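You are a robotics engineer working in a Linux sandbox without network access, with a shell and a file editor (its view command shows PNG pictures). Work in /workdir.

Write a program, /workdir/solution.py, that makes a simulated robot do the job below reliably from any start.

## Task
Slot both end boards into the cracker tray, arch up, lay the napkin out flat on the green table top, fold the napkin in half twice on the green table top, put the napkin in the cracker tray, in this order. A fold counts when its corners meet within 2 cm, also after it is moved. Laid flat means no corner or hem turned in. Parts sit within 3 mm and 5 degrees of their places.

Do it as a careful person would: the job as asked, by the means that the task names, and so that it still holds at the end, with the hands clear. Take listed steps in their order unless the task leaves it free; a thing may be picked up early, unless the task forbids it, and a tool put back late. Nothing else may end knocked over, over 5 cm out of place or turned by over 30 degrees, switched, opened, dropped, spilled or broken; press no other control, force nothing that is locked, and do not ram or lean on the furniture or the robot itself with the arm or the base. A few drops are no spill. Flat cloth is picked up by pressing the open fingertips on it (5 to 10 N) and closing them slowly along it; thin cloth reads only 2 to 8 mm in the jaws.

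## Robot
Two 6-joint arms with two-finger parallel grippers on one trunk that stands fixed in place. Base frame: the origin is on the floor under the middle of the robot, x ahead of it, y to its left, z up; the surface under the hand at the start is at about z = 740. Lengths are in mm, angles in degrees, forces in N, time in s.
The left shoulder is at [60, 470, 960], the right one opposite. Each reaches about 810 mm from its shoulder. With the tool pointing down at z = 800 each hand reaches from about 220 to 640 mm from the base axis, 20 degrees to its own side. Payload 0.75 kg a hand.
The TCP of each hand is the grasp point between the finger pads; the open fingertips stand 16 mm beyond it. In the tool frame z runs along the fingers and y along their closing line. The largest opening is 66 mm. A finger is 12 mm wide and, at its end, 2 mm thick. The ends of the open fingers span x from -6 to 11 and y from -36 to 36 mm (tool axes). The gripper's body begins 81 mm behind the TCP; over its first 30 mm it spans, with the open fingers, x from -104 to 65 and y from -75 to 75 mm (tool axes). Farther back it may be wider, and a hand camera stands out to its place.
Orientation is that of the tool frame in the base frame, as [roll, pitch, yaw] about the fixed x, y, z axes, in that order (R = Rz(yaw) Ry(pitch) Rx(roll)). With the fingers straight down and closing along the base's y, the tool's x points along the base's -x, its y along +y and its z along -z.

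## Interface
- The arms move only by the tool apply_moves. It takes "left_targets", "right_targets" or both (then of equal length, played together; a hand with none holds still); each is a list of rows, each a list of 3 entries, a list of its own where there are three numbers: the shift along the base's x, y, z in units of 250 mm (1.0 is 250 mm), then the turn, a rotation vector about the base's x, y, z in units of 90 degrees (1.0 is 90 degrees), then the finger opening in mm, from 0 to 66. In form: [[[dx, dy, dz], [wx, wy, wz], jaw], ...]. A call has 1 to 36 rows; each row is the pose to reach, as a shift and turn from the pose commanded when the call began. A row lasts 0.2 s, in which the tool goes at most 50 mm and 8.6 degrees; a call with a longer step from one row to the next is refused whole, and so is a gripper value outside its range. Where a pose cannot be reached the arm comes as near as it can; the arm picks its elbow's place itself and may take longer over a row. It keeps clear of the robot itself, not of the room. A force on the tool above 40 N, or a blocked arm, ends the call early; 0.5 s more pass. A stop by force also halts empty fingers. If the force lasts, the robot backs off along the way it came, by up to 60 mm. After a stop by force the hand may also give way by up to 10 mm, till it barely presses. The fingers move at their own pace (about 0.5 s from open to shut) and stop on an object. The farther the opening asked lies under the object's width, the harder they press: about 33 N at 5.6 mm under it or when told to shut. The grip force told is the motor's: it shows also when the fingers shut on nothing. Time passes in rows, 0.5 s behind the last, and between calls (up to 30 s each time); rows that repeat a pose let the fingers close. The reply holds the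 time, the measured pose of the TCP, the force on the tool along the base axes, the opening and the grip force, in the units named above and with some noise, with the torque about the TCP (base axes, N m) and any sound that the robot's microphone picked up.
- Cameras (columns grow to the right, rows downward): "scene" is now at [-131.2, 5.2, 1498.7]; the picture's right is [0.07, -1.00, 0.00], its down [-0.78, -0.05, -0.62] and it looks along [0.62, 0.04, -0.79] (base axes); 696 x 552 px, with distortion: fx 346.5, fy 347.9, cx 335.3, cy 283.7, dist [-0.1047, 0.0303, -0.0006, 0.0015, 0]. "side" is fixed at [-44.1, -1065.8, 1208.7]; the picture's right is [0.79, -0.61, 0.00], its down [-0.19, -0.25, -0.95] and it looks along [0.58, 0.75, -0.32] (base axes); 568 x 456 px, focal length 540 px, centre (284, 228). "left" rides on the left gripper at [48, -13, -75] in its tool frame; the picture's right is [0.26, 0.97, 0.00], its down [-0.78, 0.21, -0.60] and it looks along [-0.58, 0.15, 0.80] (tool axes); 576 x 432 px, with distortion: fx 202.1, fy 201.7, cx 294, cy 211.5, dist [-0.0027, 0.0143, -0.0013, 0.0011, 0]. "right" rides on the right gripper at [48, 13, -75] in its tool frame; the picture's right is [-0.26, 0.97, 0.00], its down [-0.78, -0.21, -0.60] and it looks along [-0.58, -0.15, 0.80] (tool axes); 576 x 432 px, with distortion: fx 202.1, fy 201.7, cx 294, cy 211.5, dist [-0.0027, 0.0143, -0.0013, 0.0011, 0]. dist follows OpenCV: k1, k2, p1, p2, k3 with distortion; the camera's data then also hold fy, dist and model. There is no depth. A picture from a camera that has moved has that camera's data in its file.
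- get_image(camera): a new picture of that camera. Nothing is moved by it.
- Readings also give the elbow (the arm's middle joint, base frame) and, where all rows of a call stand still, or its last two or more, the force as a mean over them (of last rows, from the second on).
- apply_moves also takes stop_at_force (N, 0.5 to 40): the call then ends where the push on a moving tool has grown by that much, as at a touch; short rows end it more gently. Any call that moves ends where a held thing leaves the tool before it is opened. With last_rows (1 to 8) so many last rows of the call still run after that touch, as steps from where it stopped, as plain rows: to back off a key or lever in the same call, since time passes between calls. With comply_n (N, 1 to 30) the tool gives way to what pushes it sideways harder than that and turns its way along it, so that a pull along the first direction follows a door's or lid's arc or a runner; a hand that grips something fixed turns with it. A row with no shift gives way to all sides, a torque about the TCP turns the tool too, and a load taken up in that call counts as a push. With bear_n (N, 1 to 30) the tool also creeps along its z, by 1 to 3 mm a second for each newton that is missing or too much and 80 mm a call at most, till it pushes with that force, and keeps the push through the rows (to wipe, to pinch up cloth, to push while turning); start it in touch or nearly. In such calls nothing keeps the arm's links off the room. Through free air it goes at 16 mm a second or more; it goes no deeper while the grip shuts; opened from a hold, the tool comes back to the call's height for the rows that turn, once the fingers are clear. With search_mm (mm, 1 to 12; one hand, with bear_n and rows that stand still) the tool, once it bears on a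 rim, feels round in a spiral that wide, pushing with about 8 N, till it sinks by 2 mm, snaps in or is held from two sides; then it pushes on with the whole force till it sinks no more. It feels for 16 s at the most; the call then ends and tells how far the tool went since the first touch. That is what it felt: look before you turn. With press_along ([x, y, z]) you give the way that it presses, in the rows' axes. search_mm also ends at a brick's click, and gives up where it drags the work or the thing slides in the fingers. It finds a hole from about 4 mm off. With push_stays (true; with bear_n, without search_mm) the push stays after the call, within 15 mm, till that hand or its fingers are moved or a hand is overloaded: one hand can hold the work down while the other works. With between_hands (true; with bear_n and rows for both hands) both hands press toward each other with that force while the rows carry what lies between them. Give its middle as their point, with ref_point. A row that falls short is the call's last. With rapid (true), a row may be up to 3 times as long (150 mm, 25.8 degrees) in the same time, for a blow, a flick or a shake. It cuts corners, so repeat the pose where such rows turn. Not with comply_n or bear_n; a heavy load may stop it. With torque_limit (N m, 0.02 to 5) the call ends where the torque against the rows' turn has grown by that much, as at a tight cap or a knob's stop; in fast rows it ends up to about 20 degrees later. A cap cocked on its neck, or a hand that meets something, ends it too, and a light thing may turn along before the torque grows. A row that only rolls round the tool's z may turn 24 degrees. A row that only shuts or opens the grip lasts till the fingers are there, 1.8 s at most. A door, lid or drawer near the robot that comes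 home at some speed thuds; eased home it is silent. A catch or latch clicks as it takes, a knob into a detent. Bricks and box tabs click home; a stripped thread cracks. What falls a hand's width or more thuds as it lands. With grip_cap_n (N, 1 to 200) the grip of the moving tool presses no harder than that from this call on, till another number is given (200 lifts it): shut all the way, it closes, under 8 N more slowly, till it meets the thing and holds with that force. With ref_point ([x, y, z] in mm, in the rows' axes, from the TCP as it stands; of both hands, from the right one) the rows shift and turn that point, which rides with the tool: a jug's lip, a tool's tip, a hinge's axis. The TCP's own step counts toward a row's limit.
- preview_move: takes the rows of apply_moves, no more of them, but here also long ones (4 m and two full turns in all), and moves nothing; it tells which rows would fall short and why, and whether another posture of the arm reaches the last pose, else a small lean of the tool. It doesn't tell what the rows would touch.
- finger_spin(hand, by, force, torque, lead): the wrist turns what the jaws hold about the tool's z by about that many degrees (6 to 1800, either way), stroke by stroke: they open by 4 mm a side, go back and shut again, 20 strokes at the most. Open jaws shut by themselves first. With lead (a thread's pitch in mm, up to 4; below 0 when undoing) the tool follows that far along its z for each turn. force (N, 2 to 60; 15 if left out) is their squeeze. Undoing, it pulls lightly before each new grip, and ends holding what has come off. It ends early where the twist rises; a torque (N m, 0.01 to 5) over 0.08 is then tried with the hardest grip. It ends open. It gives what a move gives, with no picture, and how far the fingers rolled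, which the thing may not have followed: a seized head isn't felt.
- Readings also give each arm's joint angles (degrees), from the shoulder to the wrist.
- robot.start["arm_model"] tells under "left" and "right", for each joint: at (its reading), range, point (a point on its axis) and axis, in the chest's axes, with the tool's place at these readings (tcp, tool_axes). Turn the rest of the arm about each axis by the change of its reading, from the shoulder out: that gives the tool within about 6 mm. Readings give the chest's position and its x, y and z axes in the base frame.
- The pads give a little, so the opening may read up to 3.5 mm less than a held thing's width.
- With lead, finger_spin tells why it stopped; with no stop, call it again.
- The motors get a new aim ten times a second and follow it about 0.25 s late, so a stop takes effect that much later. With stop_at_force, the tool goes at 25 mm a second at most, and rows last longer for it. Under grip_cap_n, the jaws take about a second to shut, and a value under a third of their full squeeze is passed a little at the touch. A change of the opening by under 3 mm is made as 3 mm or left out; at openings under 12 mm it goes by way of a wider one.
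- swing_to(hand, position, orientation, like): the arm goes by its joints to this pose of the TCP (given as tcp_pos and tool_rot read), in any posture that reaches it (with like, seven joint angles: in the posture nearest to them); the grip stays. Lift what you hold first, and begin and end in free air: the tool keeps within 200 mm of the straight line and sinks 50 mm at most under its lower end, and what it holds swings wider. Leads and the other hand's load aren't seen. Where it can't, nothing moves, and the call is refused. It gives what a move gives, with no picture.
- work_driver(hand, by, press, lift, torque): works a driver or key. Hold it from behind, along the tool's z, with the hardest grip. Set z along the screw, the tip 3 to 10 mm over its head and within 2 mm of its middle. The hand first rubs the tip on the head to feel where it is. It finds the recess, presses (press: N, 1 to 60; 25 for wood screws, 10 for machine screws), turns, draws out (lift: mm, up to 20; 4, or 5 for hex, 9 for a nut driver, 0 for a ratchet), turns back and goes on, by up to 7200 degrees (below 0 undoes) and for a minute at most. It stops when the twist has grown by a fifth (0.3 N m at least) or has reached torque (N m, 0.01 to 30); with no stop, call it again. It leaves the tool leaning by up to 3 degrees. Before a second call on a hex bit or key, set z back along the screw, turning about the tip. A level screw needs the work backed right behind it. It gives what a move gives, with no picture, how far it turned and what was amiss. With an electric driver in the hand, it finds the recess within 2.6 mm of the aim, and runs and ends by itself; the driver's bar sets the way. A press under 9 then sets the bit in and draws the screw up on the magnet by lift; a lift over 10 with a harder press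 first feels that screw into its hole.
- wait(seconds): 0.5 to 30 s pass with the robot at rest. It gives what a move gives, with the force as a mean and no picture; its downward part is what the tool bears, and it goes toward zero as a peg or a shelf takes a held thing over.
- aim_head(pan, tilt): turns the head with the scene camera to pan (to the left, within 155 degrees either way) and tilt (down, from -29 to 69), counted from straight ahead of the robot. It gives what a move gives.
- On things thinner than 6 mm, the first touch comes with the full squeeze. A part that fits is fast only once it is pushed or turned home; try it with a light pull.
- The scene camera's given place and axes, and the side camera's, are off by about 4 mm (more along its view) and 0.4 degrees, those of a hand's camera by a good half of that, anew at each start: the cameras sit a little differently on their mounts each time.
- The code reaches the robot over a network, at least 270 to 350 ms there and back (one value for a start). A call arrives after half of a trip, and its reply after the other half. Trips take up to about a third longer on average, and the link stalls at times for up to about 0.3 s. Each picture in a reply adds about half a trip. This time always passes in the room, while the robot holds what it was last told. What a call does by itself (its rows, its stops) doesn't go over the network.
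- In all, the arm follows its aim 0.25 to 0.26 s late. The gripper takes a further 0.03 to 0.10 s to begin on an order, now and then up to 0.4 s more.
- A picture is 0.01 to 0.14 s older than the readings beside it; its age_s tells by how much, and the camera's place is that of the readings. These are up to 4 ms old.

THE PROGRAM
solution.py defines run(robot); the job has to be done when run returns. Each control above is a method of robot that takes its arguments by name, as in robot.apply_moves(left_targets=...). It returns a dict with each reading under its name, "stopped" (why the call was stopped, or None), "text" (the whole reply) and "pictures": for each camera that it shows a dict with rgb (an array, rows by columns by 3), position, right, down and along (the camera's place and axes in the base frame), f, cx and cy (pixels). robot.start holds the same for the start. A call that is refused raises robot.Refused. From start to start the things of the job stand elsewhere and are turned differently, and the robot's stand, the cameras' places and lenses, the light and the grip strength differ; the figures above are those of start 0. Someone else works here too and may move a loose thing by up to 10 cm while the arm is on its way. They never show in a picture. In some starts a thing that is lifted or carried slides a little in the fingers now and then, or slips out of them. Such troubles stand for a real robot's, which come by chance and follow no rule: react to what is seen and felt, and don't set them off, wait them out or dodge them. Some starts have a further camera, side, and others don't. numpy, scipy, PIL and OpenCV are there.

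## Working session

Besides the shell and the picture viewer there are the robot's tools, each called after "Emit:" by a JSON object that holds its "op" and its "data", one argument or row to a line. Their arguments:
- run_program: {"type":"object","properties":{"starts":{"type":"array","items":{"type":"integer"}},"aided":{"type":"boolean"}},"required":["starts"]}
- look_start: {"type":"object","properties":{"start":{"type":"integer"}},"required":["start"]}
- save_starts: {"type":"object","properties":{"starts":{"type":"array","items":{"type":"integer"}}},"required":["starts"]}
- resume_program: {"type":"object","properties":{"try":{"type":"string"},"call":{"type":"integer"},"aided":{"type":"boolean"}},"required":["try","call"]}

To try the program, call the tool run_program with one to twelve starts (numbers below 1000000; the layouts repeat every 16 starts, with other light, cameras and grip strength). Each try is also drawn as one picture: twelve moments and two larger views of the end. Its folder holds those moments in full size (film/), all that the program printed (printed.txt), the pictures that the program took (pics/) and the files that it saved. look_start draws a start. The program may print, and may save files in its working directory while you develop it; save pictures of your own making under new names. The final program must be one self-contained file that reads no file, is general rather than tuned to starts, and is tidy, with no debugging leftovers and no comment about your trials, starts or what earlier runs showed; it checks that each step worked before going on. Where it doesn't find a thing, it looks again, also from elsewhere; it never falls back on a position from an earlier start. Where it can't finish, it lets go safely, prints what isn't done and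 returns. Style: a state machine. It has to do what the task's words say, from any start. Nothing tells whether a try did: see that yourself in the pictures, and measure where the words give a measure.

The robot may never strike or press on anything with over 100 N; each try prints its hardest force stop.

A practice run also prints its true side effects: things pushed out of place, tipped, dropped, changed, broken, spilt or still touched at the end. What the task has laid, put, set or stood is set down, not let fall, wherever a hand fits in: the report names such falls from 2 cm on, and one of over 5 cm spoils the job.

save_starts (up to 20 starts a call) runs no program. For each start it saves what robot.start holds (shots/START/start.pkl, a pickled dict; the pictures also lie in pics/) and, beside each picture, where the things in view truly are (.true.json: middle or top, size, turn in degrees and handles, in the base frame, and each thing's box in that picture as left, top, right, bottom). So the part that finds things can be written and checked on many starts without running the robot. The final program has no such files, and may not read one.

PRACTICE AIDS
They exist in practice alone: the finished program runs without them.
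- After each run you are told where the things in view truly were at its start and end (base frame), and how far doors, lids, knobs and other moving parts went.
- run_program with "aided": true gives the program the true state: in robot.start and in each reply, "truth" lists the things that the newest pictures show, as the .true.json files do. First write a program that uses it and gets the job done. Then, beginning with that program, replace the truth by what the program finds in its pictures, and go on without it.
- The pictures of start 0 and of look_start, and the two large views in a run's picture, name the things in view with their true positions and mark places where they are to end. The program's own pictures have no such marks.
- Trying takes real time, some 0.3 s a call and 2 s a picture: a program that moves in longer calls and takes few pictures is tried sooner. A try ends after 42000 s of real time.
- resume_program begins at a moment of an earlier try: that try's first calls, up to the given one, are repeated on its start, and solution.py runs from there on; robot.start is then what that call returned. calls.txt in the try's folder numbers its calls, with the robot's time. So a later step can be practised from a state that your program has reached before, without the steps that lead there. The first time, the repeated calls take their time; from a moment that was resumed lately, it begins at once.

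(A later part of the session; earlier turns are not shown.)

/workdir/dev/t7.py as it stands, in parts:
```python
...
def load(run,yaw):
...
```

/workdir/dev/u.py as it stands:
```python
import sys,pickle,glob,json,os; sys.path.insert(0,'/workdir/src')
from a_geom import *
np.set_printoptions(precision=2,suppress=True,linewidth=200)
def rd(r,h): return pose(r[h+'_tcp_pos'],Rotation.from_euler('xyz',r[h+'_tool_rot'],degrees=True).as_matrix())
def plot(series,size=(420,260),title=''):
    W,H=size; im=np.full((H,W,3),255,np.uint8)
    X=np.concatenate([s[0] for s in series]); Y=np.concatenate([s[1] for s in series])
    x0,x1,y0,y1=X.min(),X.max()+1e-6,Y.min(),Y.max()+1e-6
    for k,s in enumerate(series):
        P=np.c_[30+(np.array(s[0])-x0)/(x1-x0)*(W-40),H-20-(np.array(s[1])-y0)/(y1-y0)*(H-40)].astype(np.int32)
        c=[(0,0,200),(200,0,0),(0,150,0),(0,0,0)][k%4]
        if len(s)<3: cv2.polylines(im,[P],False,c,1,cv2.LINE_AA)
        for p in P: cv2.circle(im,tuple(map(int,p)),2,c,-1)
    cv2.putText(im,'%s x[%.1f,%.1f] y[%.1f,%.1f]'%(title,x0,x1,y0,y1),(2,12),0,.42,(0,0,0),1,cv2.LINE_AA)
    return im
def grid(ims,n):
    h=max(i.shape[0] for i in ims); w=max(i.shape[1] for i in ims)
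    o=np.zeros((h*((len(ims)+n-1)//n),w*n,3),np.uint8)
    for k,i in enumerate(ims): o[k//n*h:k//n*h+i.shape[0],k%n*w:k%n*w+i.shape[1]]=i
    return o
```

```bash
cd /workdir; cat src/j_job.py dev/harness.py dev/trace.py dev/e15.py dev/mv.py dev/t38.py
```

```text
# ---------------------------------------------------------------- the job

class Job:
    """The state machine: each state is a method that returns the name of the next."""

    def __init__(self, robot):
        self.rig = Rig(robot)
        self.arms = self.left, self.right = self.rig.left, self.rig.right
        self.joiner, self.hands = Joiner(self.rig, self.right), Hands(self.rig)
        self.tray, self.seated, self.racked = None, [], [-1, 1]
        self.table, self.cloth, self.home, self.goal = None, None, None, None
        self.leading, self.pulled, self.open_sides = np.zeros(3), [], []
        self.slot, self.rack_moved, self.setbacks = None, pose(), {}

    def run(self):
        state = "orient"
        while state != "done":
            try:
                state = getattr(self, state)()
            except Setback as setback:
                print(f"{state}: {setback}")
                self.setbacks[state] = self.setbacks.get(state, 0) + 1
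                if self.setbacks[state] > 4:
                    break

    def park(self, *arms):
        """Takes the hands up and aside, out of the scene camera's view of the table."""
        goals = {arm: tool_pose([270, 480 if arm is self.left else -520, 1080], 180) for arm in arms}
        goals = {arm: T for arm, T in goals.items() if apart(arm.pose, T)[0] > 30}
        if goals:
            self.rig.travel(goals)

    def survey(self):
        """A picture of the table, with the tray's place brought up to date."""
        shot = self.rig.look()
        if self.tray is not None:
            tray = tray_bodies(self.tray[0].frame.world, self.seated)
            if best_fit([shot], [tray], outline=(5, 3), edge=(2, 1.5))[1] > 0.55:
                self.tray = tray
                return shot
        T = find_tray(shot, self.seated)
        if T is None:
            raise Setback("the tray is not to be seen")
        self.tray = tray_bodies(T, self.seated)
        return shot

    def orient(self):
        """Finds the tray, and calibrates both arms and all cameras on it."""
        rig, left, right = self.rig, self.left, self.right
        self.park(left, right)
        rig.call("aim_head", pan=0.0, tilt=52.0)
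        self.survey()
        tray = self.tray[0].frame.world
        middle, views = tray[:3, 3] + UP * 20, []
        for group in ([(right, middle + [-80, -40, 350], 180, 8), (left, [380, 330, 1000], 90, 52)],
                      [(right, middle + [-60, 230, 260], 90, 48)],
                      [(right, middle + [40, -120, 280], 90, 0), (left, [450, 150, 1000], 45, 50)],
                      [(right, middle + [-100, -200, 300], 230, 45), (left, [330, 20, 1000], 100, 45)]):
            rig.travel({arm: arm.nearest(viewing_pose(middle, np.array(eye), yaw, slant)) for arm, eye, yaw, slant in group})
            for arm, *_ in group:
                shot = rig.look(arm, 15, 5)
                mount = measure_mount(shot, arm)
                if fit([shot], [Body(TRAY, Frame(tray))], outline=(40, 30, 20, 10, 5)).min() > 0.5:
                    views.append((arm, arm.q.copy(), shot, mount))
        self.park(left, right)
        self.tray = tray_bodies(calibrate(rig, rig.look(), views, tray), ())
        return "fetch_board"

    def fetch_board(self):
        """Takes the nearest board out of the rack."""
        self.park(self.right)
        shot = self.survey()
        rack = find_rack(shot, self.racked, self.tray)
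        if rack is None:
            raise Setback("the rack is not to be seen")
        self.slot = self.free_slots(rack[0].frame.world)[0]
        rack = self.joiner.take(rack, *plan_fetch(self.right, rack, self.tray, self.slot), self.tray)
        table = Table(shot, self.tray[0].frame.world)
        move, T = plan_pull(self.right, rack, self.joiner.grip, self.tray, table, self.rack_moved)
        if not np.allclose(move, pose()):
            self.joiner.pull(T)
            self.rack_moved = self.rack_moved @ move
        self.racked = self.racked[1:]
        self.joiner.lift()
        return "seat_board"

    def free_slots(self, rack):
        """The empty slots, the one farther from the rack first."""
        tray = self.tray[0].frame.world
        return sorted({-1, 1} - set(self.seated), key=lambda side: -apart(tray @ slot_pose(side), rack)[0])

    def seat_board(self):
        """Slots the board in the hand into the tray."""
        if self.setbacks.get("seat_board"):
            self.survey()
        ways = ways_to_seat(self.right, self.right.pose, self.joiner.grip, self.tray, self.slot)
        if not ways:
            raise Setback("the slot is out of reach")
        tray = self.joiner.seat(self.tray, ways[0][1], self.seated)
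        self.seated.append(self.slot)
        self.tray = tray_bodies(tray[0].frame.world, self.seated)
        return "fetch_board" if self.racked else "spread"

    def view_napkin(self):
        self.park(*self.arms)
        self.table = Table(self.survey(), self.tray[0].frame.world)
        if self.table.cloth is None:
            raise Setback("the napkin is not to be seen")
        self.cloth = Cloth(self.table)
        return self.table, self.cloth

    def spread(self):
        """Looks at the napkin and decides how to get it flat."""
        table, cloth = self.view_napkin()
        self.home, self.open_sides = free_middle(table), []
        if cloth.flaws(table.near) < 1 + 0.15 * len(self.pulled):
            return "fold"
        if cloth.nearly_open and len(self.pulled) < 3:
            return "smooth"
        self.goal = self.home
        return "drag" if np.linalg.norm(cloth.middle - self.home) > 130 else "hang"

    def drag(self):
        """Slides the napkin over the table by its foremost part, which also loosens a heap."""
        strokes = plan_drag(self.table, self.cloth, self.arms, self.goal)
        if strokes is None:
            raise Setback("the napkin is out of reach")
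        self.hands.draw(strokes)
        self.leading = np.zeros(3)
        return "spread"

    def hang(self):
        """Lifts the napkin by the ends of its most hem-like edge, stretches it and lays it out."""
        margin = CORNER_INSET + 5 * self.setbacks.get("hang", 0) % 15
        plan = plan_hang(self.table, self.cloth, self.arms, self.home, self.leading, margin)
        if plan is None:
            self.goal = self.home + [0, 220, 0]
            return "drag"
        poses, way, hem = plan
        self.hands.take(poses)
        paths = plan_lift(self.table, self.pair(), self.home, SIDE + 40)
        if paths is None:
            raise Setback("the napkin cannot be lifted")
        self.hands.lift(paths)
        if not hem:
            self.hands.stretch(self.left, self.right)
        lay, paths = plan_opening(self.table, self.pair(), self.home, way)
        self.hands.lay(paths, lift=False)
        self.hands.unpinch(self.arms)
        self.leading, self.pulled = lay.travel, []
        return "spread"

    def smooth(self):
        """Pulls the hem straight that needs it most, with the fingertips on its two corners."""
        plan = plan_smoothing(self.table, self.cloth, self.arms, self.pulled)
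        if plan is None:
            return "hang"
        self.hands.draw(plan[0])
        self.pulled.append(plan[1])
        return "spread"

    def set_down(self):
        """Lays what the hands still hold of the napkin on the free middle of the table."""
        holding = [arm for arm in self.arms if holds_cloth(arm)]
        if holding and max(arm.tip[2] for arm in holding) > TABLE_Z + 70:
            self.park(*(arm for arm in self.arms if arm not in holding))
            middle, paths = np.mean([arm.tip for arm in holding], axis=0), None
            for reach in (1.0, 0.5, 0.0):
                first, last = self.home + [90 * reach, 0, middle[2] - TABLE_Z], self.home + [-110 * reach, 0, 10]
                paths = paths or self.table.carry({arm: arm.pose for arm in holding}, [
                    {arm: (arm.tip + first + part * (last - first) - middle, tool_yaw(arm.pose)) for arm in holding}
                    for part in (0.0, 0.5, 1.0)])
            self.rig.move(paths or {arm: arm.nearest(shifted(arm.pose, UP * (TABLE_Z + 70 - middle[2]))) for arm in holding},
                          speed=110)
        low = [arm for arm in self.arms if arm in holding or arm.tip[2] < TABLE_Z + 30]
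        if low:
            self.hands.release(low)
        return "spread"

    def pair(self):
        return Pair({arm: arm.pose for arm in self.arms})

    def fold(self):
        """Pinches the napkin's middle line at both ends, lifts it and lays the doubled cloth down."""
        open_side = self.open_sides[0] if self.open_sides else None
        poses, lay, paths = plan_fold(self.table, self.arms, self.cloth.corners, open_side)
        self.hands.take(poses)
        self.hands.lay(paths)
        self.hands.release(self.arms, 14 * lay.travel)
        self.open_sides = [rot_z(lay.line - Pair(poses).line) @ side for side in self.open_sides] + [-lay.travel]
        return "check_fold"

    def check_fold(self):
        self.view_napkin()
        return "fold" if len(self.open_sides) < 2 else "stow"

    def stow(self):
        """Carries the folded napkin by the corner where its four corners lie, and lays it in the tray."""
        cloth = self.cloth
        k = np.argmax(cloth.corners @ sum(self.open_sides))
        T, paths = plan_stowing(self.table, self.right, cloth.corners[k], unit(cloth.corners[k - 2] - cloth.corners[k]),
                                self.tray[0].frame.world)
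        self.hands.take({self.right: T})
        self.hands.lay(paths)
        self.hands.unpinch([self.right])
        return "inspect"

    def inspect(self):
        self.park(*self.arms)
        self.survey()
        return "done"


def run(robot):
    Job(robot).run()


# ================= dev harness (not part of the final program)
import pickle, time, traceback, os, sys
np.set_printoptions(precision=1, suppress=True, linewidth=200)
def _strip(r):
    r = dict(r)
    if r.get("pictures"): r["pictures"] = {k: {a: b for a, b in p.items() if a != "rgb"} for k, p in r["pictures"].items()}
    return r
class Recorder:
    def __init__(s, robot):
        s._r, s.start, s.Refused = robot, robot.start, robot.Refused
        s.log = [("start", {}, _strip(robot.start), 0)]; s.truth = robot.start.get("truth"); s.t0 = time.time(); s.time = robot.start.get("time", 0)
        s.out = open("dev.txt", "w")
    def __getattr__(s, name):
        def f(**k):
            t = time.time()
            try: r = getattr(s._r, name)(**k)
            except s.Refused as e:
                s.log.append((name, k, {"refused": str(e)}, time.time() - t)); s.note("REFUSED", name, str(e)[:300]); raise
            s.log.append((name, k, _strip(r), time.time() - t))
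            if r.get("truth"): s.truth = r["truth"]
            s.time = r.get("time", s.time)
            if r.get("stopped"): s.note("  stopped:", str(r["stopped"])[:200])
            for l in r.get("text", "").split("\n"):
                if "reach" in l or "sound" in l or "heard" in l: s.note("  text:", l[:200])
            return r
        return f
    def thing(s, name): return [t for t in s.truth or [] if t["name"] == name and "centre" in t]
    def note(s, *a):
        print("[%d t%.0f r%.0f]" % (len(s.log) - 1, s.time, time.time() - s.t0), *a, file=s.out); s.out.flush()
    def save(s): pickle.dump(s.log, open("log.pkl", "wb"))
R = None
def note(*a): R.note(*a)
def keep(rig, extra=None):
    pickle.dump(dict(head=rig.head_error, extra=extra, arms={a.name: (a.offsets, a.mount, a.side, a.jaw) for a in (rig.left, rig.right)}), open("state_%d.pkl" % (len(R.log) - 1), "wb"))
    R.note("kept state")
def restore(rig, path):
    d = pickle.load(open(path, "rb")); rig.head_error = d["head"]; rig.head_doubt=(1.0,0.12)
    for a in (rig.left, rig.right): a.offsets, a.mount, a.side, a.jaw = d["arms"][a.name]
    return d["extra"]
def run(robot):
    global R
    R = Recorder(robot)
    try: experiment(R)
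    except Exception:
        R.note(traceback.format_exc()); print(traceback.format_exc()[-150:])
    finally:
        R.save(); print("calls", len(R.log) - 1, "sim %.0f real %.0f" % (R.time, time.time() - R.t0))
def safe(f,*a,**k):
    try: f(*a,**k)
    except Exception as e: note('HOOK FAILED',repr(e))
def wrapm(owner,name,after=None,before=None):
    f=getattr(owner,name) if not isinstance(owner,dict) else owner[name]
    def g(*a,**k):
        if before: safe(before,*a,**k)
        try: r=f(*a,**k)
        except Setback as e:
            note('SETBACK in',name,e); raise
        if after: safe(after,r,*a,**k)
        return r
    if isinstance(owner,dict): owner[name]=g
    else: setattr(owner,name,g)
def tb():
    return [(t['name'][:5],t['centre'],t['yaw'],t['tilt']) for n in ('cracker tray','end board') for t in R.thing(n)]
def keepjob(J):
    d=dict(head=J.rig.head_error,arms={a.name:(a.offsets,a.mount,a.side,a.jaw) for a in (J.left,J.right)},floor=(J.left.floor,J.right.floor),
      tray=None if J.tray is None else J.tray[0].frame.world,extra=None if J.tray is None else J.tray[0].frame.world,grip=J.joiner.grip,
      vars={k:v for k,v in vars(J).items() if k not in('rig','arms','left','right','joiner','hands','tray','table','cloth','plan')})
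    try: pickle.dump(d,open('state_%d.pkl'%(len(R.log)-1),'wb'))
    except Exception as e: note('keep failed',e)
    R.save()
def restorejob(J,path):
    d=pickle.load(open(path,'rb')); restore(J.rig,path); vars(J).update(d.get('vars',{}))
    J.tray=tray_bodies(d['extra'],J.seated); J.joiner.grip=d.get('grip'); J.left.floor,J.right.floor=d.get('floor',(0,0))
def trace_states():
    for n in STATES:
        wrapm(Job,n,before=lambda J,n=n:(note('=====',n),keepjob(J)))
STATES=[n for n in ('orient','fetch_board','seat_board','spread','drag','hang','set_down','smooth','fold','check_fold','stow','inspect','finish') if hasattr(Job,n)]
def watch_after(r,J,shots,free,others=()):
    held=[b for b in free if b.frame.parent is shots[0].hand]
    D=inverse(J.drift)@J.arm.pose
    note('watch',(r*100).round().tolist(),'drift',D[:3,3]-J.arm.pose[:3,3],turn_vector(J.drift[:3,:3].T))
    note('   fit',[(b.frame.world[:3,3].round(1).tolist(),round(yaw_of(b.frame.world),1)) for b in free],[b.frame.play.change for b in held],'true',tb())
wrapm(Joiner,'measure',watch_after)
wrapm(Joiner,'go',lambda r,J,path,**k:note('go err',(inverse(J.drift)@J.arm.pose)[:3,3]-path[-1][:3,3],turn_vector((inverse(J.drift)@J.arm.pose)[:3,:3]@path[-1][:3,:3].T),'F',J.arm.force,'gap',J.arm.gap))
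wrapm(Joiner,'take',lambda r,J,*a:note('took gap',J.arm.gap,'F',J.arm.force,J.grip[:3,3],tb()))
wrapm(Joiner,'pull',lambda r,J,*a:note('pulled',tb()))
wrapm(Joiner,'lift',lambda r,J,*a:note('lifted',J.arm.gap,tb()))
wrapm(Joiner,'seat',lambda r,J,*a:note('seated',tb()))
wrapm(globals(),'plan_pull',lambda r,*a:note('plan pull',r[0][1,3],yaw_of(r[0])))
wrapm(globals(),'calibrate',lambda r,rig,sc,views,t:note('calib',len(views),r[:3,3],yaw_of(r),rig.left.offsets,rig.right.offsets,tb()))
trace_states()
def nap():
    n=R.thing('napkin')
    return (n[0]['own_corners'],'top',n[0]['top_z'],'open',n[0]['lies_open']) if n else ('unseen',)
def naps():
    n=R.thing('napkin')
    if not n: return 'unseen'
    C=np.array(n[0]['own_corners']); D=spatial.distance.pdist(C)
    return ' '.join('(%d,%d,%d)'%(c[0],c[1],c[2]-740) for c in C)+' top %d open %.2f d %s'%(n[0]['top_z']-740,n[0]['lies_open'],np.sort(D).round().astype(int))
def st(arms): return ' '.join('%s tip %s F %s gap %.1f fl %.1f'%(a.name[0],a.tip.round(),a.force.round(),a.gap,a.floor) for a in arms)
def view_after(r,J):
    c=J.cloth; note('VIEW',naps()); note('   cloth',c.corners[:,:2].round().astype(int).tolist(),'len',c.lengths.round(),'blunt',c.blunt.round(),'rag',c.ragged.round(),'area %.2f skew %.0f flaws %.1f'%(c.share,c.skew,c.flaws(J.table.near)))
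wrapm(Job,'view_napkin',view_after)
wrapm(Hands,'pinch',lambda r,H,poses,*a:note('pinch',st(poses),naps()))
wrapm(Hands,'follow',lambda r,H,paths,*a,**k:note('follow',st(paths),naps()))
wrapm(Hands,'release',lambda r,H,arms,*a,**k:note('released',naps()))
wrapm(Hands,'draw',lambda r,H,paths,*a,**k:note('drawn',naps()))
wrapm(Hands,'unpinch',lambda r,H,arms,*a,**k:note('unpinched',naps()))
wrapm(Hands,'stretch',lambda r,H,a,b:(note('stretched',st([a,b]),'span %.0f'%np.linalg.norm(a.tip-b.tip)),H.rig.look()))
def posenote(poses): return ' '.join('%s %s yaw %.0f lean %.0f%s'%(a.name[0],tip_of(T)[:2].round(),tool_yaw(T),math.degrees(math.acos(min(-T[2,2],1))),' askew'*bool(askew(T))) for a,T in poses.items())
wrapm(Hands,'take',before=lambda H,poses,*a,**k:note('take',posenote(poses)))
wrapm(Hands,'draw',before=lambda H,S:note('stroke',*['%s by %s'%(posenote({a:T}),d[:2].round()) for a,(T,d) in S.items()]))
def laynote(lay): return 'end %s line %d travel %s run %d'%(lay.end[:2],lay.line,lay.travel[:2],lay.run)
wrapm(globals(),'plan_opening',lambda r,t,p,h,way:note('lay',laynote(r[0]),'FLIP' if r[0].way!=way else '',posenote({a:P[-1] for a,P in r[1].items()})))
wrapm(globals(),'plan_fold',lambda r,*a:note('lay',laynote(r[1])))
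wrapm(Cloth,'edges',lambda r,*a:note('edges',[(round(float(c),1),a[:2].astype(int).tolist(),b[:2].astype(int).tolist()) for c,a,b in r[:3]]))
wrapm(Job,'inspect',lambda r,J:note('END',naps(),tb()))
def experiment(R):
    J=Job(R); J.orient(); state='spread'; hangs=0; seq=''
    for k in range(60):
        if state=='hang':
            hangs+=1
            if hangs>3: break
        if state=='done' or sum(J.setbacks.values())>3: break
        seq+={'spread':'','check_fold':'','set_down':'!','smooth':'m','stow':'T'}.get(state,state[0])
        try: state=getattr(J,state)()
        except Setback as e:
            J.setbacks[state]=J.setbacks.get(state,0)+1; state='set_down'
    keepjob(J); print(seq,naps()[-60:])
# montage of the scene pictures taken while the napkin is handled: mv.py run starts [first call] [last call]
from v import *
def tiles(d,first=0,last=9999,W=206):
    L=load_log(d); txt=open(d+'/dev.txt').read().split('\n'); out=[]
    states=sorted((int(re.search(r'state_(\d+)',f)[1]),f) for f in glob.glob(d+'/state_*.pkl'))
    views=[int(l[1:l.index(' ')]) for l in txt if '] VIEW' in l]
    for k,e in enumerate(L):
        if e[0]!='get_image' or e[1]['camera']!='scene' or not views or k<max(views[0],first) or k>last or (k not in views and os.environ.get('NOAIR')): continue
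        st=[f for n,f in states if n<=k][-1]
        g,sh=shot_at(L,k,st); ch=Chart((170,730),(-220,440),660/W)
        if k in views:
            im=sh.sample(sh.rgb,ch.pixels(sh,741))[:,:,::-1].astype(np.uint8).copy(); P=lambda p:tuple(int(v) for v in ch.cells(p)[::-1].round())
            nxt=min([v for v in views if v>k]+[9999])
            for l in txt:
                m=re.match(r'\[(\d+) .*\] take (.*)',l)
                if m and k<=int(m[1])<nxt:
                    for h,x,y,yaw in re.findall(r'([lr]) \[\s*(-?\d+)\.\s+(-?\d+)\.\] yaw (-?\d+)',m[2]):
                        p=np.array([float(x),float(y),740]); v=heading(float(yaw)+90)*23; cv2.line(im,P(p-v),P(p+v),(255,0,0) if h=='l' else (255,0,255),2)
            n=[t for t in e[2].get('truth') or [] if t['name']=='napkin']
            im=im[::-1,::-1].copy(); H,Wd=im.shape[:2]
            for j,c in enumerate(n[0]['own_corners'] if n else []):
                a,b=P(sh.on_level(sh.pixels(np.array([c])),741)[0]); cv2.putText(im,str(j),(Wd-1-a-4,H-1-b+4),0,.4,(0,0,255) if c[2]<741.5 else (255,0,0),1,cv2.LINE_AA)
            lab='%s@%d %.2f'%(d.split('start')[1],k,n[0]['lies_open'] if n else 0)
        else: im=cv2.resize(sh.rgb[70:400,130:520,::-1].astype(np.uint8),(ch.x.shape[1],ch.x.shape[0]),interpolation=cv2.INTER_AREA); lab='@%d'%k
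        im=np.clip(im*(135/sh.table_rgb[1]),0,255).astype(np.uint8); cv2.putText(im,lab,(2,11),0,.42,(0,0,0),1,cv2.LINE_AA); out.append(im)
    return out
if __name__=='__main__':
    rows=[tiles('/workdir/runs/%s_start%s'%(sys.argv[1],s),*map(int,sys.argv[3:5])) for s in sys.argv[2].split(',')]
    n=min(max(map(len,rows)),9); ims=[]
    for r in rows: ims+=r+[r[0]*0]*(-len(r)%n)
    cv2.imwrite('/workdir/v/a.png',grid(ims,n))
from v import *
run=sys.argv[1]
for d in sorted(glob.glob('/workdir/runs/%s_start*'%run),key=lambda d:int(d.split('start')[1])):
    L=pickle.load(open(d+'/log.pkl','rb')); st=pickle.load(open(d+'/state_16.pkl','rb'))
    print(d.split('start')[1],'offs',st['arms']['left'][0].round(1),st['arms']['right'][0].round(1))
    for k,e in enumerate(L):
        if e[0]=='apply_moves' and e[1].get('bear_n',0)>=12:
            out=''
            for h in ('left','right'):
                if h+'_targets' not in e[1]: continue
                a=Arm(h,L[k-1][2]); b=Arm(h,e[2]); a.offsets=b.offsets=st['arms'][h][0]
                tilt=lambda x:math.degrees(math.asin(x.pose[2,1]))
                tq=lambda r:np.array(r[h+'_ft_torque'])@b.pose[:3,0]
                if b.gap<1.3 or len(sys.argv)>2: out+=' | %s yaw %4.0f lean %2.0f tilt %.1f>%.1f tq %.2f>%.2f gap %.1f'%(h[0],tool_yaw(a.pose),math.degrees(math.acos(-a.pose[2,2])),tilt(a),tilt(b),tq(L[k-1][2]),tq(e[2]),b.gap)+' MISS'*(b.gap<1.3)
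            if out: print('  ',k,out)
```

```bash
cd /workdir; cp -r src src_024; python3 - <<'E'
import pickle
L=pickle.load(open('runs/024_start4/log.pkl','rb'))
for k,e in enumerate(L):
    if e[0]=='apply_moves' and e[1].get('bear_n',0)>=12:
        print(e[2]['text'][:1500]); print(e[2].keys()); break
n=[t for e in L if e[2].get('truth') for t in e[2]['truth'] if t['name']=='napkin'][-1]
print(n)
E
cat dev/dummy.py dev/dry.py dev/t37.py dev/v.py | head -130
```

```text
time: 75.7
left_tcp_pos: [378.0, 188.8, 758.2]
left_tool_rot: [179.9, -0.4, -143.9]
left_force: [0.5, 0.5, 13.9]
left_mean force: [-0.69, 2.2, 13.2]
left_ft_torque: [0.04, 0.08, -0.06]
left_finger_gap: 3.3
left_grasp_force: 10.3
left_joint angles: [41.3, 34.2, 0.0, 102.1, 0.6, 44.0, 77.0]
left_elbow: [224.1, 326.0, 1175.0]
right_tcp_pos: [464.5, 41.3, 756.3]
right_tool_rot: [177.7, 29.3, -150.1]
right_force: [-1.1, -5.6, 13.4]
right_mean force: [-1.32, -5.57, 12.62]
right_ft_torque: [-0.1, 0.02, 0.03]
right_finger_gap: 3.0
right_grasp_force: 16.5
right_joint angles: [54.6, 59.7, 0.0, 56.0, -16.0, 37.7, 34.5]
right_elbow: [227.1, -233.8, 1060.0]
left joints allow a turn about the tool's z of: [250.0, -90.0]
right joints allow a turn about the tool's z of: [140.0, -210.0]
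chest position: [-0.3, -0.0, 960.1]
chest axes: [[1.0, 0.0, 0.0004], [0.0, 1.0, 0.0001], [-0.0004, -0.0001, 1.0]]
head pan, tilt: [0.1, 52.0]
dict_keys(['stopped', 'text', 'time', 'left_tcp_pos', 'left_tool_rot', 'left_force', 'left_mean force', 'left_ft_torque', 'left_finger_gap', 'left_grasp_force', 'left_joint angles', 'left_elbow', 'right_tcp_pos', 'right_tool_rot', 'right_force', 'right_mean force', 'right_ft_torque', 'right_finger_gap', 'right_grasp_force', 'right_joint angles', 'right_elbow', "left joints allow a turn about the tool's z of", "right joints allow a turn about the tool's z of", 'chest position', 'chest axes', 'head pan, tilt', 'truth', 'pictures'])
{'name': 'napkin', 'centre': [413.0, 99.0, 741.0], 'corners': [[587.0, 262.0, 741.0], [247.0, 266.0, 741.0], [236.0, -59.0, 741.0], [580.0, -29.0, 747.0]], 'top_z': 752.0, 'own_corners': [[587.0, 262.0, 741.0], [247.0, 266.0, 741.0], [236.0, -59.0, 741.0], [535.0, -25.0, 741.0]], 'lies_open': 0.98}
from v import *
import time
class Dummy:
    """follows commands exactly (with the sag model undone roughly); shows one picture"""
    class Refused(Exception): pass
    def __init__(s,start,pic):
        s.pic=pic; s.T={h:rd(start,h) for h in('left','right')}; s.gap={'left':66,'right':66}; s.t=0; s.start=s.reply(); s.rows=0
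    def reply(s):
        r={'stopped':None,'text':'','time':s.t}
        for h,T in s.T.items():
            q=joints_for(h,T); r[h+'_tcp_pos']=T[:3,3]; r[h+'_tool_rot']=Rotation.from_matrix(T[:3,:3]).as_euler('xyz',degrees=True)
            r[h+'_finger_gap']=s.gap[h]; r[h+'_force']=[0,0,0]; r[h+'_joint angles']=np.insert(q*([-1,1,1,-1,1,-1] if h=='left' else 1),2,0)
        return r
    def get_image(s,camera): return {'pictures':{camera:s.pic}}
    def apply_moves(s,**k):
        for h in s.T:
            rows=k.get(h+'_targets')
            if not rows: continue
            P=np.array([[0,0,0]]+[r[0] for r in rows])*250; assert len(rows)<=36 and np.linalg.norm(np.diff(P,axis=0),axis=1).max()<=50.01,'step'
            d,w,j=rows[-1]; s.T[h]=pose(s.T[h][:3,3]+np.array(d)*250,turn(np.array(w)*90)@s.T[h][:3,:3]); s.gap[h]=max(j,2); n=len(rows)
        s.t+=n*.2+.8
        return s.reply()
def picture(f):
    p=json.load(open(f[:-4]+'.json')); p['rgb']=cv2.imread(f)[:,:,::-1].copy(); return p
# dry run of the built solution.py on a dummy robot: dry.py picture...
from dummy import *
os.makedirs('/tmp/dry',exist_ok=True); os.chdir('/tmp/dry')
st=pickle.load(open('/workdir/shots/9/start.pkl','rb'))
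for f in sys.argv[1:] or ['008_start9/pics/068']:
    G={}; exec(compile(open('/workdir/solution.py').read(),'solution.py','exec'),G)
    G['Job'].orient=lambda J:(J.survey(),'spread')[1]
    G['run'](Dummy(st,picture('/workdir/runs/'+f+'_scene.png')))
    t=open('dev.txt').read(); print(len(t.split('\n')),'lines;',[l[:150] for l in t.split('\n') if 'HOOK' in l or 'SETBACK' in l or 'Error' in l][:4])
from v import *
import time,multiprocessing as mp
def pn(poses): return ' '.join('%s%s y%.0f l%.0f%s'%(a.name[0],tip_of(T)[:2].round().astype(int),tool_yaw(T),math.degrees(math.acos(min(-T[2,2],1))),'A'*bool(askew(T))) for a,T in poses.items())
def one(s):
    g=start_rig(s); sh=g.look(); tray=find_tray(sh,[]); t=Table(sh,tray); arms=(g.left,g.right); home=free_middle(t); out='%d near %d home %s'%(s,t.near,home[:2])
    C=home+np.array([[-1,-1,0],[1,-1,0],[1,1,0],[-1,1,0]])*165; sides=[]
    try:
        for f in (0,1):
            t0=time.time(); poses,lay,paths=plan_fold(t,arms,C,sides[0] if sides else None); P=Pair(poses)
            w=(P.span+20)/2; a,b=lay.end+12*lay.travel,lay.end-(HALF_HANG+6)*lay.travel
            C=np.array([a-w*lay.across,a+w*lay.across,b+w*lay.across,b-w*lay.across])[::lay.way]
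            sides=[rot_z(lay.line-P.line)@x for x in sides]+[-lay.travel]
            out+='\n   F%d %s -> %s trav %.0f run %d (%.0fs)'%(f+1,pn(poses),pn({a:p[-1] for a,p in paths.items()}),bearing(lay.travel),lay.run,time.time()-t0)
        k=np.argmax(C@sum(sides)); t0=time.time()
        T,paths=plan_stowing(t,g.right,C[k],unit(C[k-2]-C[k]),tray)
        out+='\n   S %s -> %s (%.0fs)'%(pn({g.right:T}),pn({g.right:paths[g.right][-1]}),time.time()-t0)
    except Setback as e: out+=' FAIL '+str(e)
    return out
if __name__=='__main__':
    with mp.Pool(2) as p: print('\n'.join(p.map(one,[int(a) for a in sys.argv[1:]] or range(16))))
from u import *
import re
for f in sorted(glob.glob('/workdir/src/[b-y]_*.py')): exec(compile(open(f).read(),f,'exec'))
def draw(shot,bodies,others=(),k=2,crop=None):
    im=cv2.resize(shot.rgb[:,:,::-1].astype(np.uint8),None,fx=k,fy=k,interpolation=cv2.INTER_CUBIC)
    for c in cv2.findContours(shot.hidden,cv2.RETR_LIST,cv2.CHAIN_APPROX_NONE)[0]: cv2.polylines(im,[c*k],True,(255,128,0),1)
    A=[]
    for b in bodies:
        e=Edges(shot,b,list(bodies)+list(others))
        if not len(e.at): continue
        e.seek_edge(1.5); A.append(e.at)
        for p,w,m in zip(e.at,e.weight/e.density,e.misses()):
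            cv2.circle(im,tuple(np.round(((p+.5)*k-.5)*16).astype(int)),14,(255,255,0) if w>.3 and abs(m)<.8 else (0,0,255),-1,cv2.LINE_AA,4)
    if crop and A:
        A=np.vstack(A); a=np.maximum((A.min(0)-crop)*k,0).astype(int); b=((A.max(0)+crop)*k).astype(int); im=im[a[1]:b[1],a[0]:b[0]]
    return im
class Fake:
    class Refused(Exception): pass
    def __init__(s,start): s.start=start
    def get_image(s,camera): return {'pictures':s.start['pictures']}
def start_rig(s): return Rig(Fake(pickle.load(open(f'/workdir/shots/{s}/start.pkl','rb'))))
def start_truth(s): return json.load(open(f'/workdir/shots/{s}/pics/000_scene.true.json'))['things']
def load_log(run):
    d=glob.glob(f'/workdir/runs/{run}*')[0] if not os.path.isdir(run) else run
    L=pickle.load(open(d+'/log.pkl','rb')); files=sorted(glob.glob(d+'/pics/*.png'))
    by={}
    for f in files: by.setdefault(os.path.basename(f)[:-4].split('_')[1],[]).append(f)
    for cam,fs in by.items():
        ents=[e[2]['pictures'][cam] for e in L if cam in (e[2].get('pictures') or {})]
        for p,f in zip(ents[::-1],fs[::-1]): p['rgb']=cv2.imread(f)[:,:,::-1].copy(); p['file']=f
    return L
class Replay:
    class Refused(Exception): pass
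    def __init__(s,L,at=0):
        s.L=L; s.k=at
        s.start=[e[2] for e in L[:at+1] if 'left_tcp_pos' in e[2]][-1]; s.truth=L[at][2].get('truth')
    def thing(s, name): return [t for t in s.truth or [] if t["name"] == name and "centre" in t]
    def __getattr__(s,name):
        def f(**k):
            s.k+=1; n,_,r,_=s.L[s.k]
            assert n==name,(s.k,n,name)
            if 'refused' in r: raise s.Refused(r['refused'])
            if r.get('truth'): s.truth=r['truth']
            return r
        return f
def restore(rig, path):
    d = pickle.load(open(path, "rb")); rig.head_error = d["head"]; rig.head_doubt=(1.0,0.12)
    for a in (rig.left, rig.right): a.offsets, a.mount, a.side, a.jaw = d["arms"][a.name]
    return d["extra"]
def shot_at(L,k,state=None,**kw):
    g=Rig(Replay(L,k-1))
    if state: restore(g,state)
    cam=L[k][1]['camera']
    return g,g.look(None if cam=='scene' else getattr(g,cam),**kw)
```

```bash
cd /workdir/dev; python3 - <<'E'
from v import *
n=0
for d in sorted(glob.glob('/workdir/runs/024_start*')):
    L=pickle.load(open(d+'/log.pkl','rb'))
    for k,e in enumerate(L):
        if e[0]=='apply_moves' and e[1].get('bear_n',0)==6 and n<4:
            n+=1; print(d[-8:])
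            for j in range(k-2,k+3):
                r=L[j][2]; print('  ',j,L[j][1].get('bear_n'),[h[0] for h in ('left','right') if h+'_targets' in L[j][1]],*['%s z %.1f Fz %.1f q %s gap %.1f'%(h[0],r[h+'_tcp_pos'][2],r[h+'_force'][2],np.array(r[h+'_joint angles'])[[1,3,5]],r[h+'_finger_gap']) for h in ('left','right')])
E
```

```text
4_start0
   79 None ['l', 'r'] l z 763.1 Fz 1.9 q [57.  60.2 37.4] gap 45.6 r z 761.5 Fz 1.2 q [59.4 55.4 39.9] gap 45.6
   80 12.0 ['l', 'r'] l z 759.5 Fz 13.9 q [61.1 53.4 38.7] gap 1.9 r z 759.6 Fz 13.1 q [65.5 44.2 42.9] gap 0.0
   81 6 ['r'] l z 759.7 Fz 12.9 q [61.1 53.4 38.6] gap 1.9 r z 759.6 Fz 9.9 q [65.5 44.2 42.6] gap 54.0
   82 12.0 ['r'] l z 759.7 Fz 12.5 q [61.1 53.3 38.6] gap 1.9 r z 759.4 Fz 12.8 q [65.9 43.6 42.6] gap 0.0
   83 5 ['l', 'r'] l z 760.0 Fz 5.3 q [58.  59.5 34.6] gap 45.2 r z 759.9 Fz 5.4 q [60.2 55.2 36.7] gap 46.0
4_start2
   43 None ['l', 'r'] l z 764.5 Fz 2.4 q [55.4 58.3 58.6] gap 46.1 r z 763.3 Fz 2.2 q [58.7 52.8 64.7] gap 46.4
   44 12.0 ['l', 'r'] l z 761.8 Fz 12.7 q [53.7 62.6 52.1] gap 6.1 r z 761.2 Fz 12.6 q [65.6 39.4 69.5] gap 0.0
   45 6 ['r'] l z 761.8 Fz 13.1 q [53.7 62.6 52.1] gap 6.1 r z 762.0 Fz 9.5 q [65.7 39.2 69.3] gap 53.6
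   46 12.0 ['r'] l z 761.8 Fz 12.8 q [53.7 62.7 52. ] gap 6.1 r z 761.3 Fz 13.4 q [66.  38.7 69.2] gap 3.2
   47 None ['l', 'r'] l z 762.8 Fz 0.9 q [58.6 52.3 67.7] gap 1.8 r z 771.9 Fz -2.9 q [54.7 58.4 54. ] gap 2.9
4_start2
   85 None ['l', 'r'] l z 767.4 Fz 6.2 q [54.2 63.4 41.5] gap 46.1 r z 759.0 Fz 3.4 q [61.8 55.  25.1] gap 45.7
   86 12.0 ['l', 'r'] l z 758.7 Fz 13.3 q [58.5 56.5 44.9] gap 0.0 r z 752.9 Fz 10.5 q [67.6 45.2 26.9] gap 1.8
   87 6 ['l'] l z 758.9 Fz 8.3 q [58.4 56.5 45. ] gap 52.6 r z 753.0 Fz 12.0 q [67.6 45.2 26.8] gap 1.8
   88 12.0 ['l'] l z 758.8 Fz 12.3 q [58.5 56.4 44.7] gap 0.0 r z 752.9 Fz 12.1 q [67.7 45.2 26.8] gap 1.8
   89 5 ['l', 'r'] l z 760.3 Fz 3.3 q [54.9 64.  39.1] gap 45.4 r z 753.4 Fz 5.8 q [63.7 53.8 21.4] gap 46.1
4_start3
   43 None ['l', 'r'] l z 760.0 Fz 1.6 q [55.9 57.6 66.4] gap 46.4 r z 762.1 Fz 2.4 q [61.2 51.8 37. ] gap 46.3
   44 12.0 ['l', 'r'] l z 757.5 Fz 12.6 q [52.4 65.3 59.3] gap 0.0 r z 761.4 Fz 13.8 q [65.8 43.7 37.8] gap 1.8
   45 6 ['l'] l z 758.9 Fz 9.8 q [52.2 65.4 58.9] gap 54.0 r z 761.5 Fz 13.6 q [65.8 43.7 37.7] gap 1.8
   46 12.0 ['l'] l z 757.3 Fz 13.4 q [52.3 65.6 58.7] gap 0.0 r z 761.4 Fz 12.7 q [65.8 43.7 37.7] gap 1.8
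   47 5 ['l', 'r'] l z 758.2 Fz 9.6 q [57.2 55.3 66.1] gap 45.7 r z 761.7 Fz 5.3 q [62.4 50.6 34.3] gap 45.7
```

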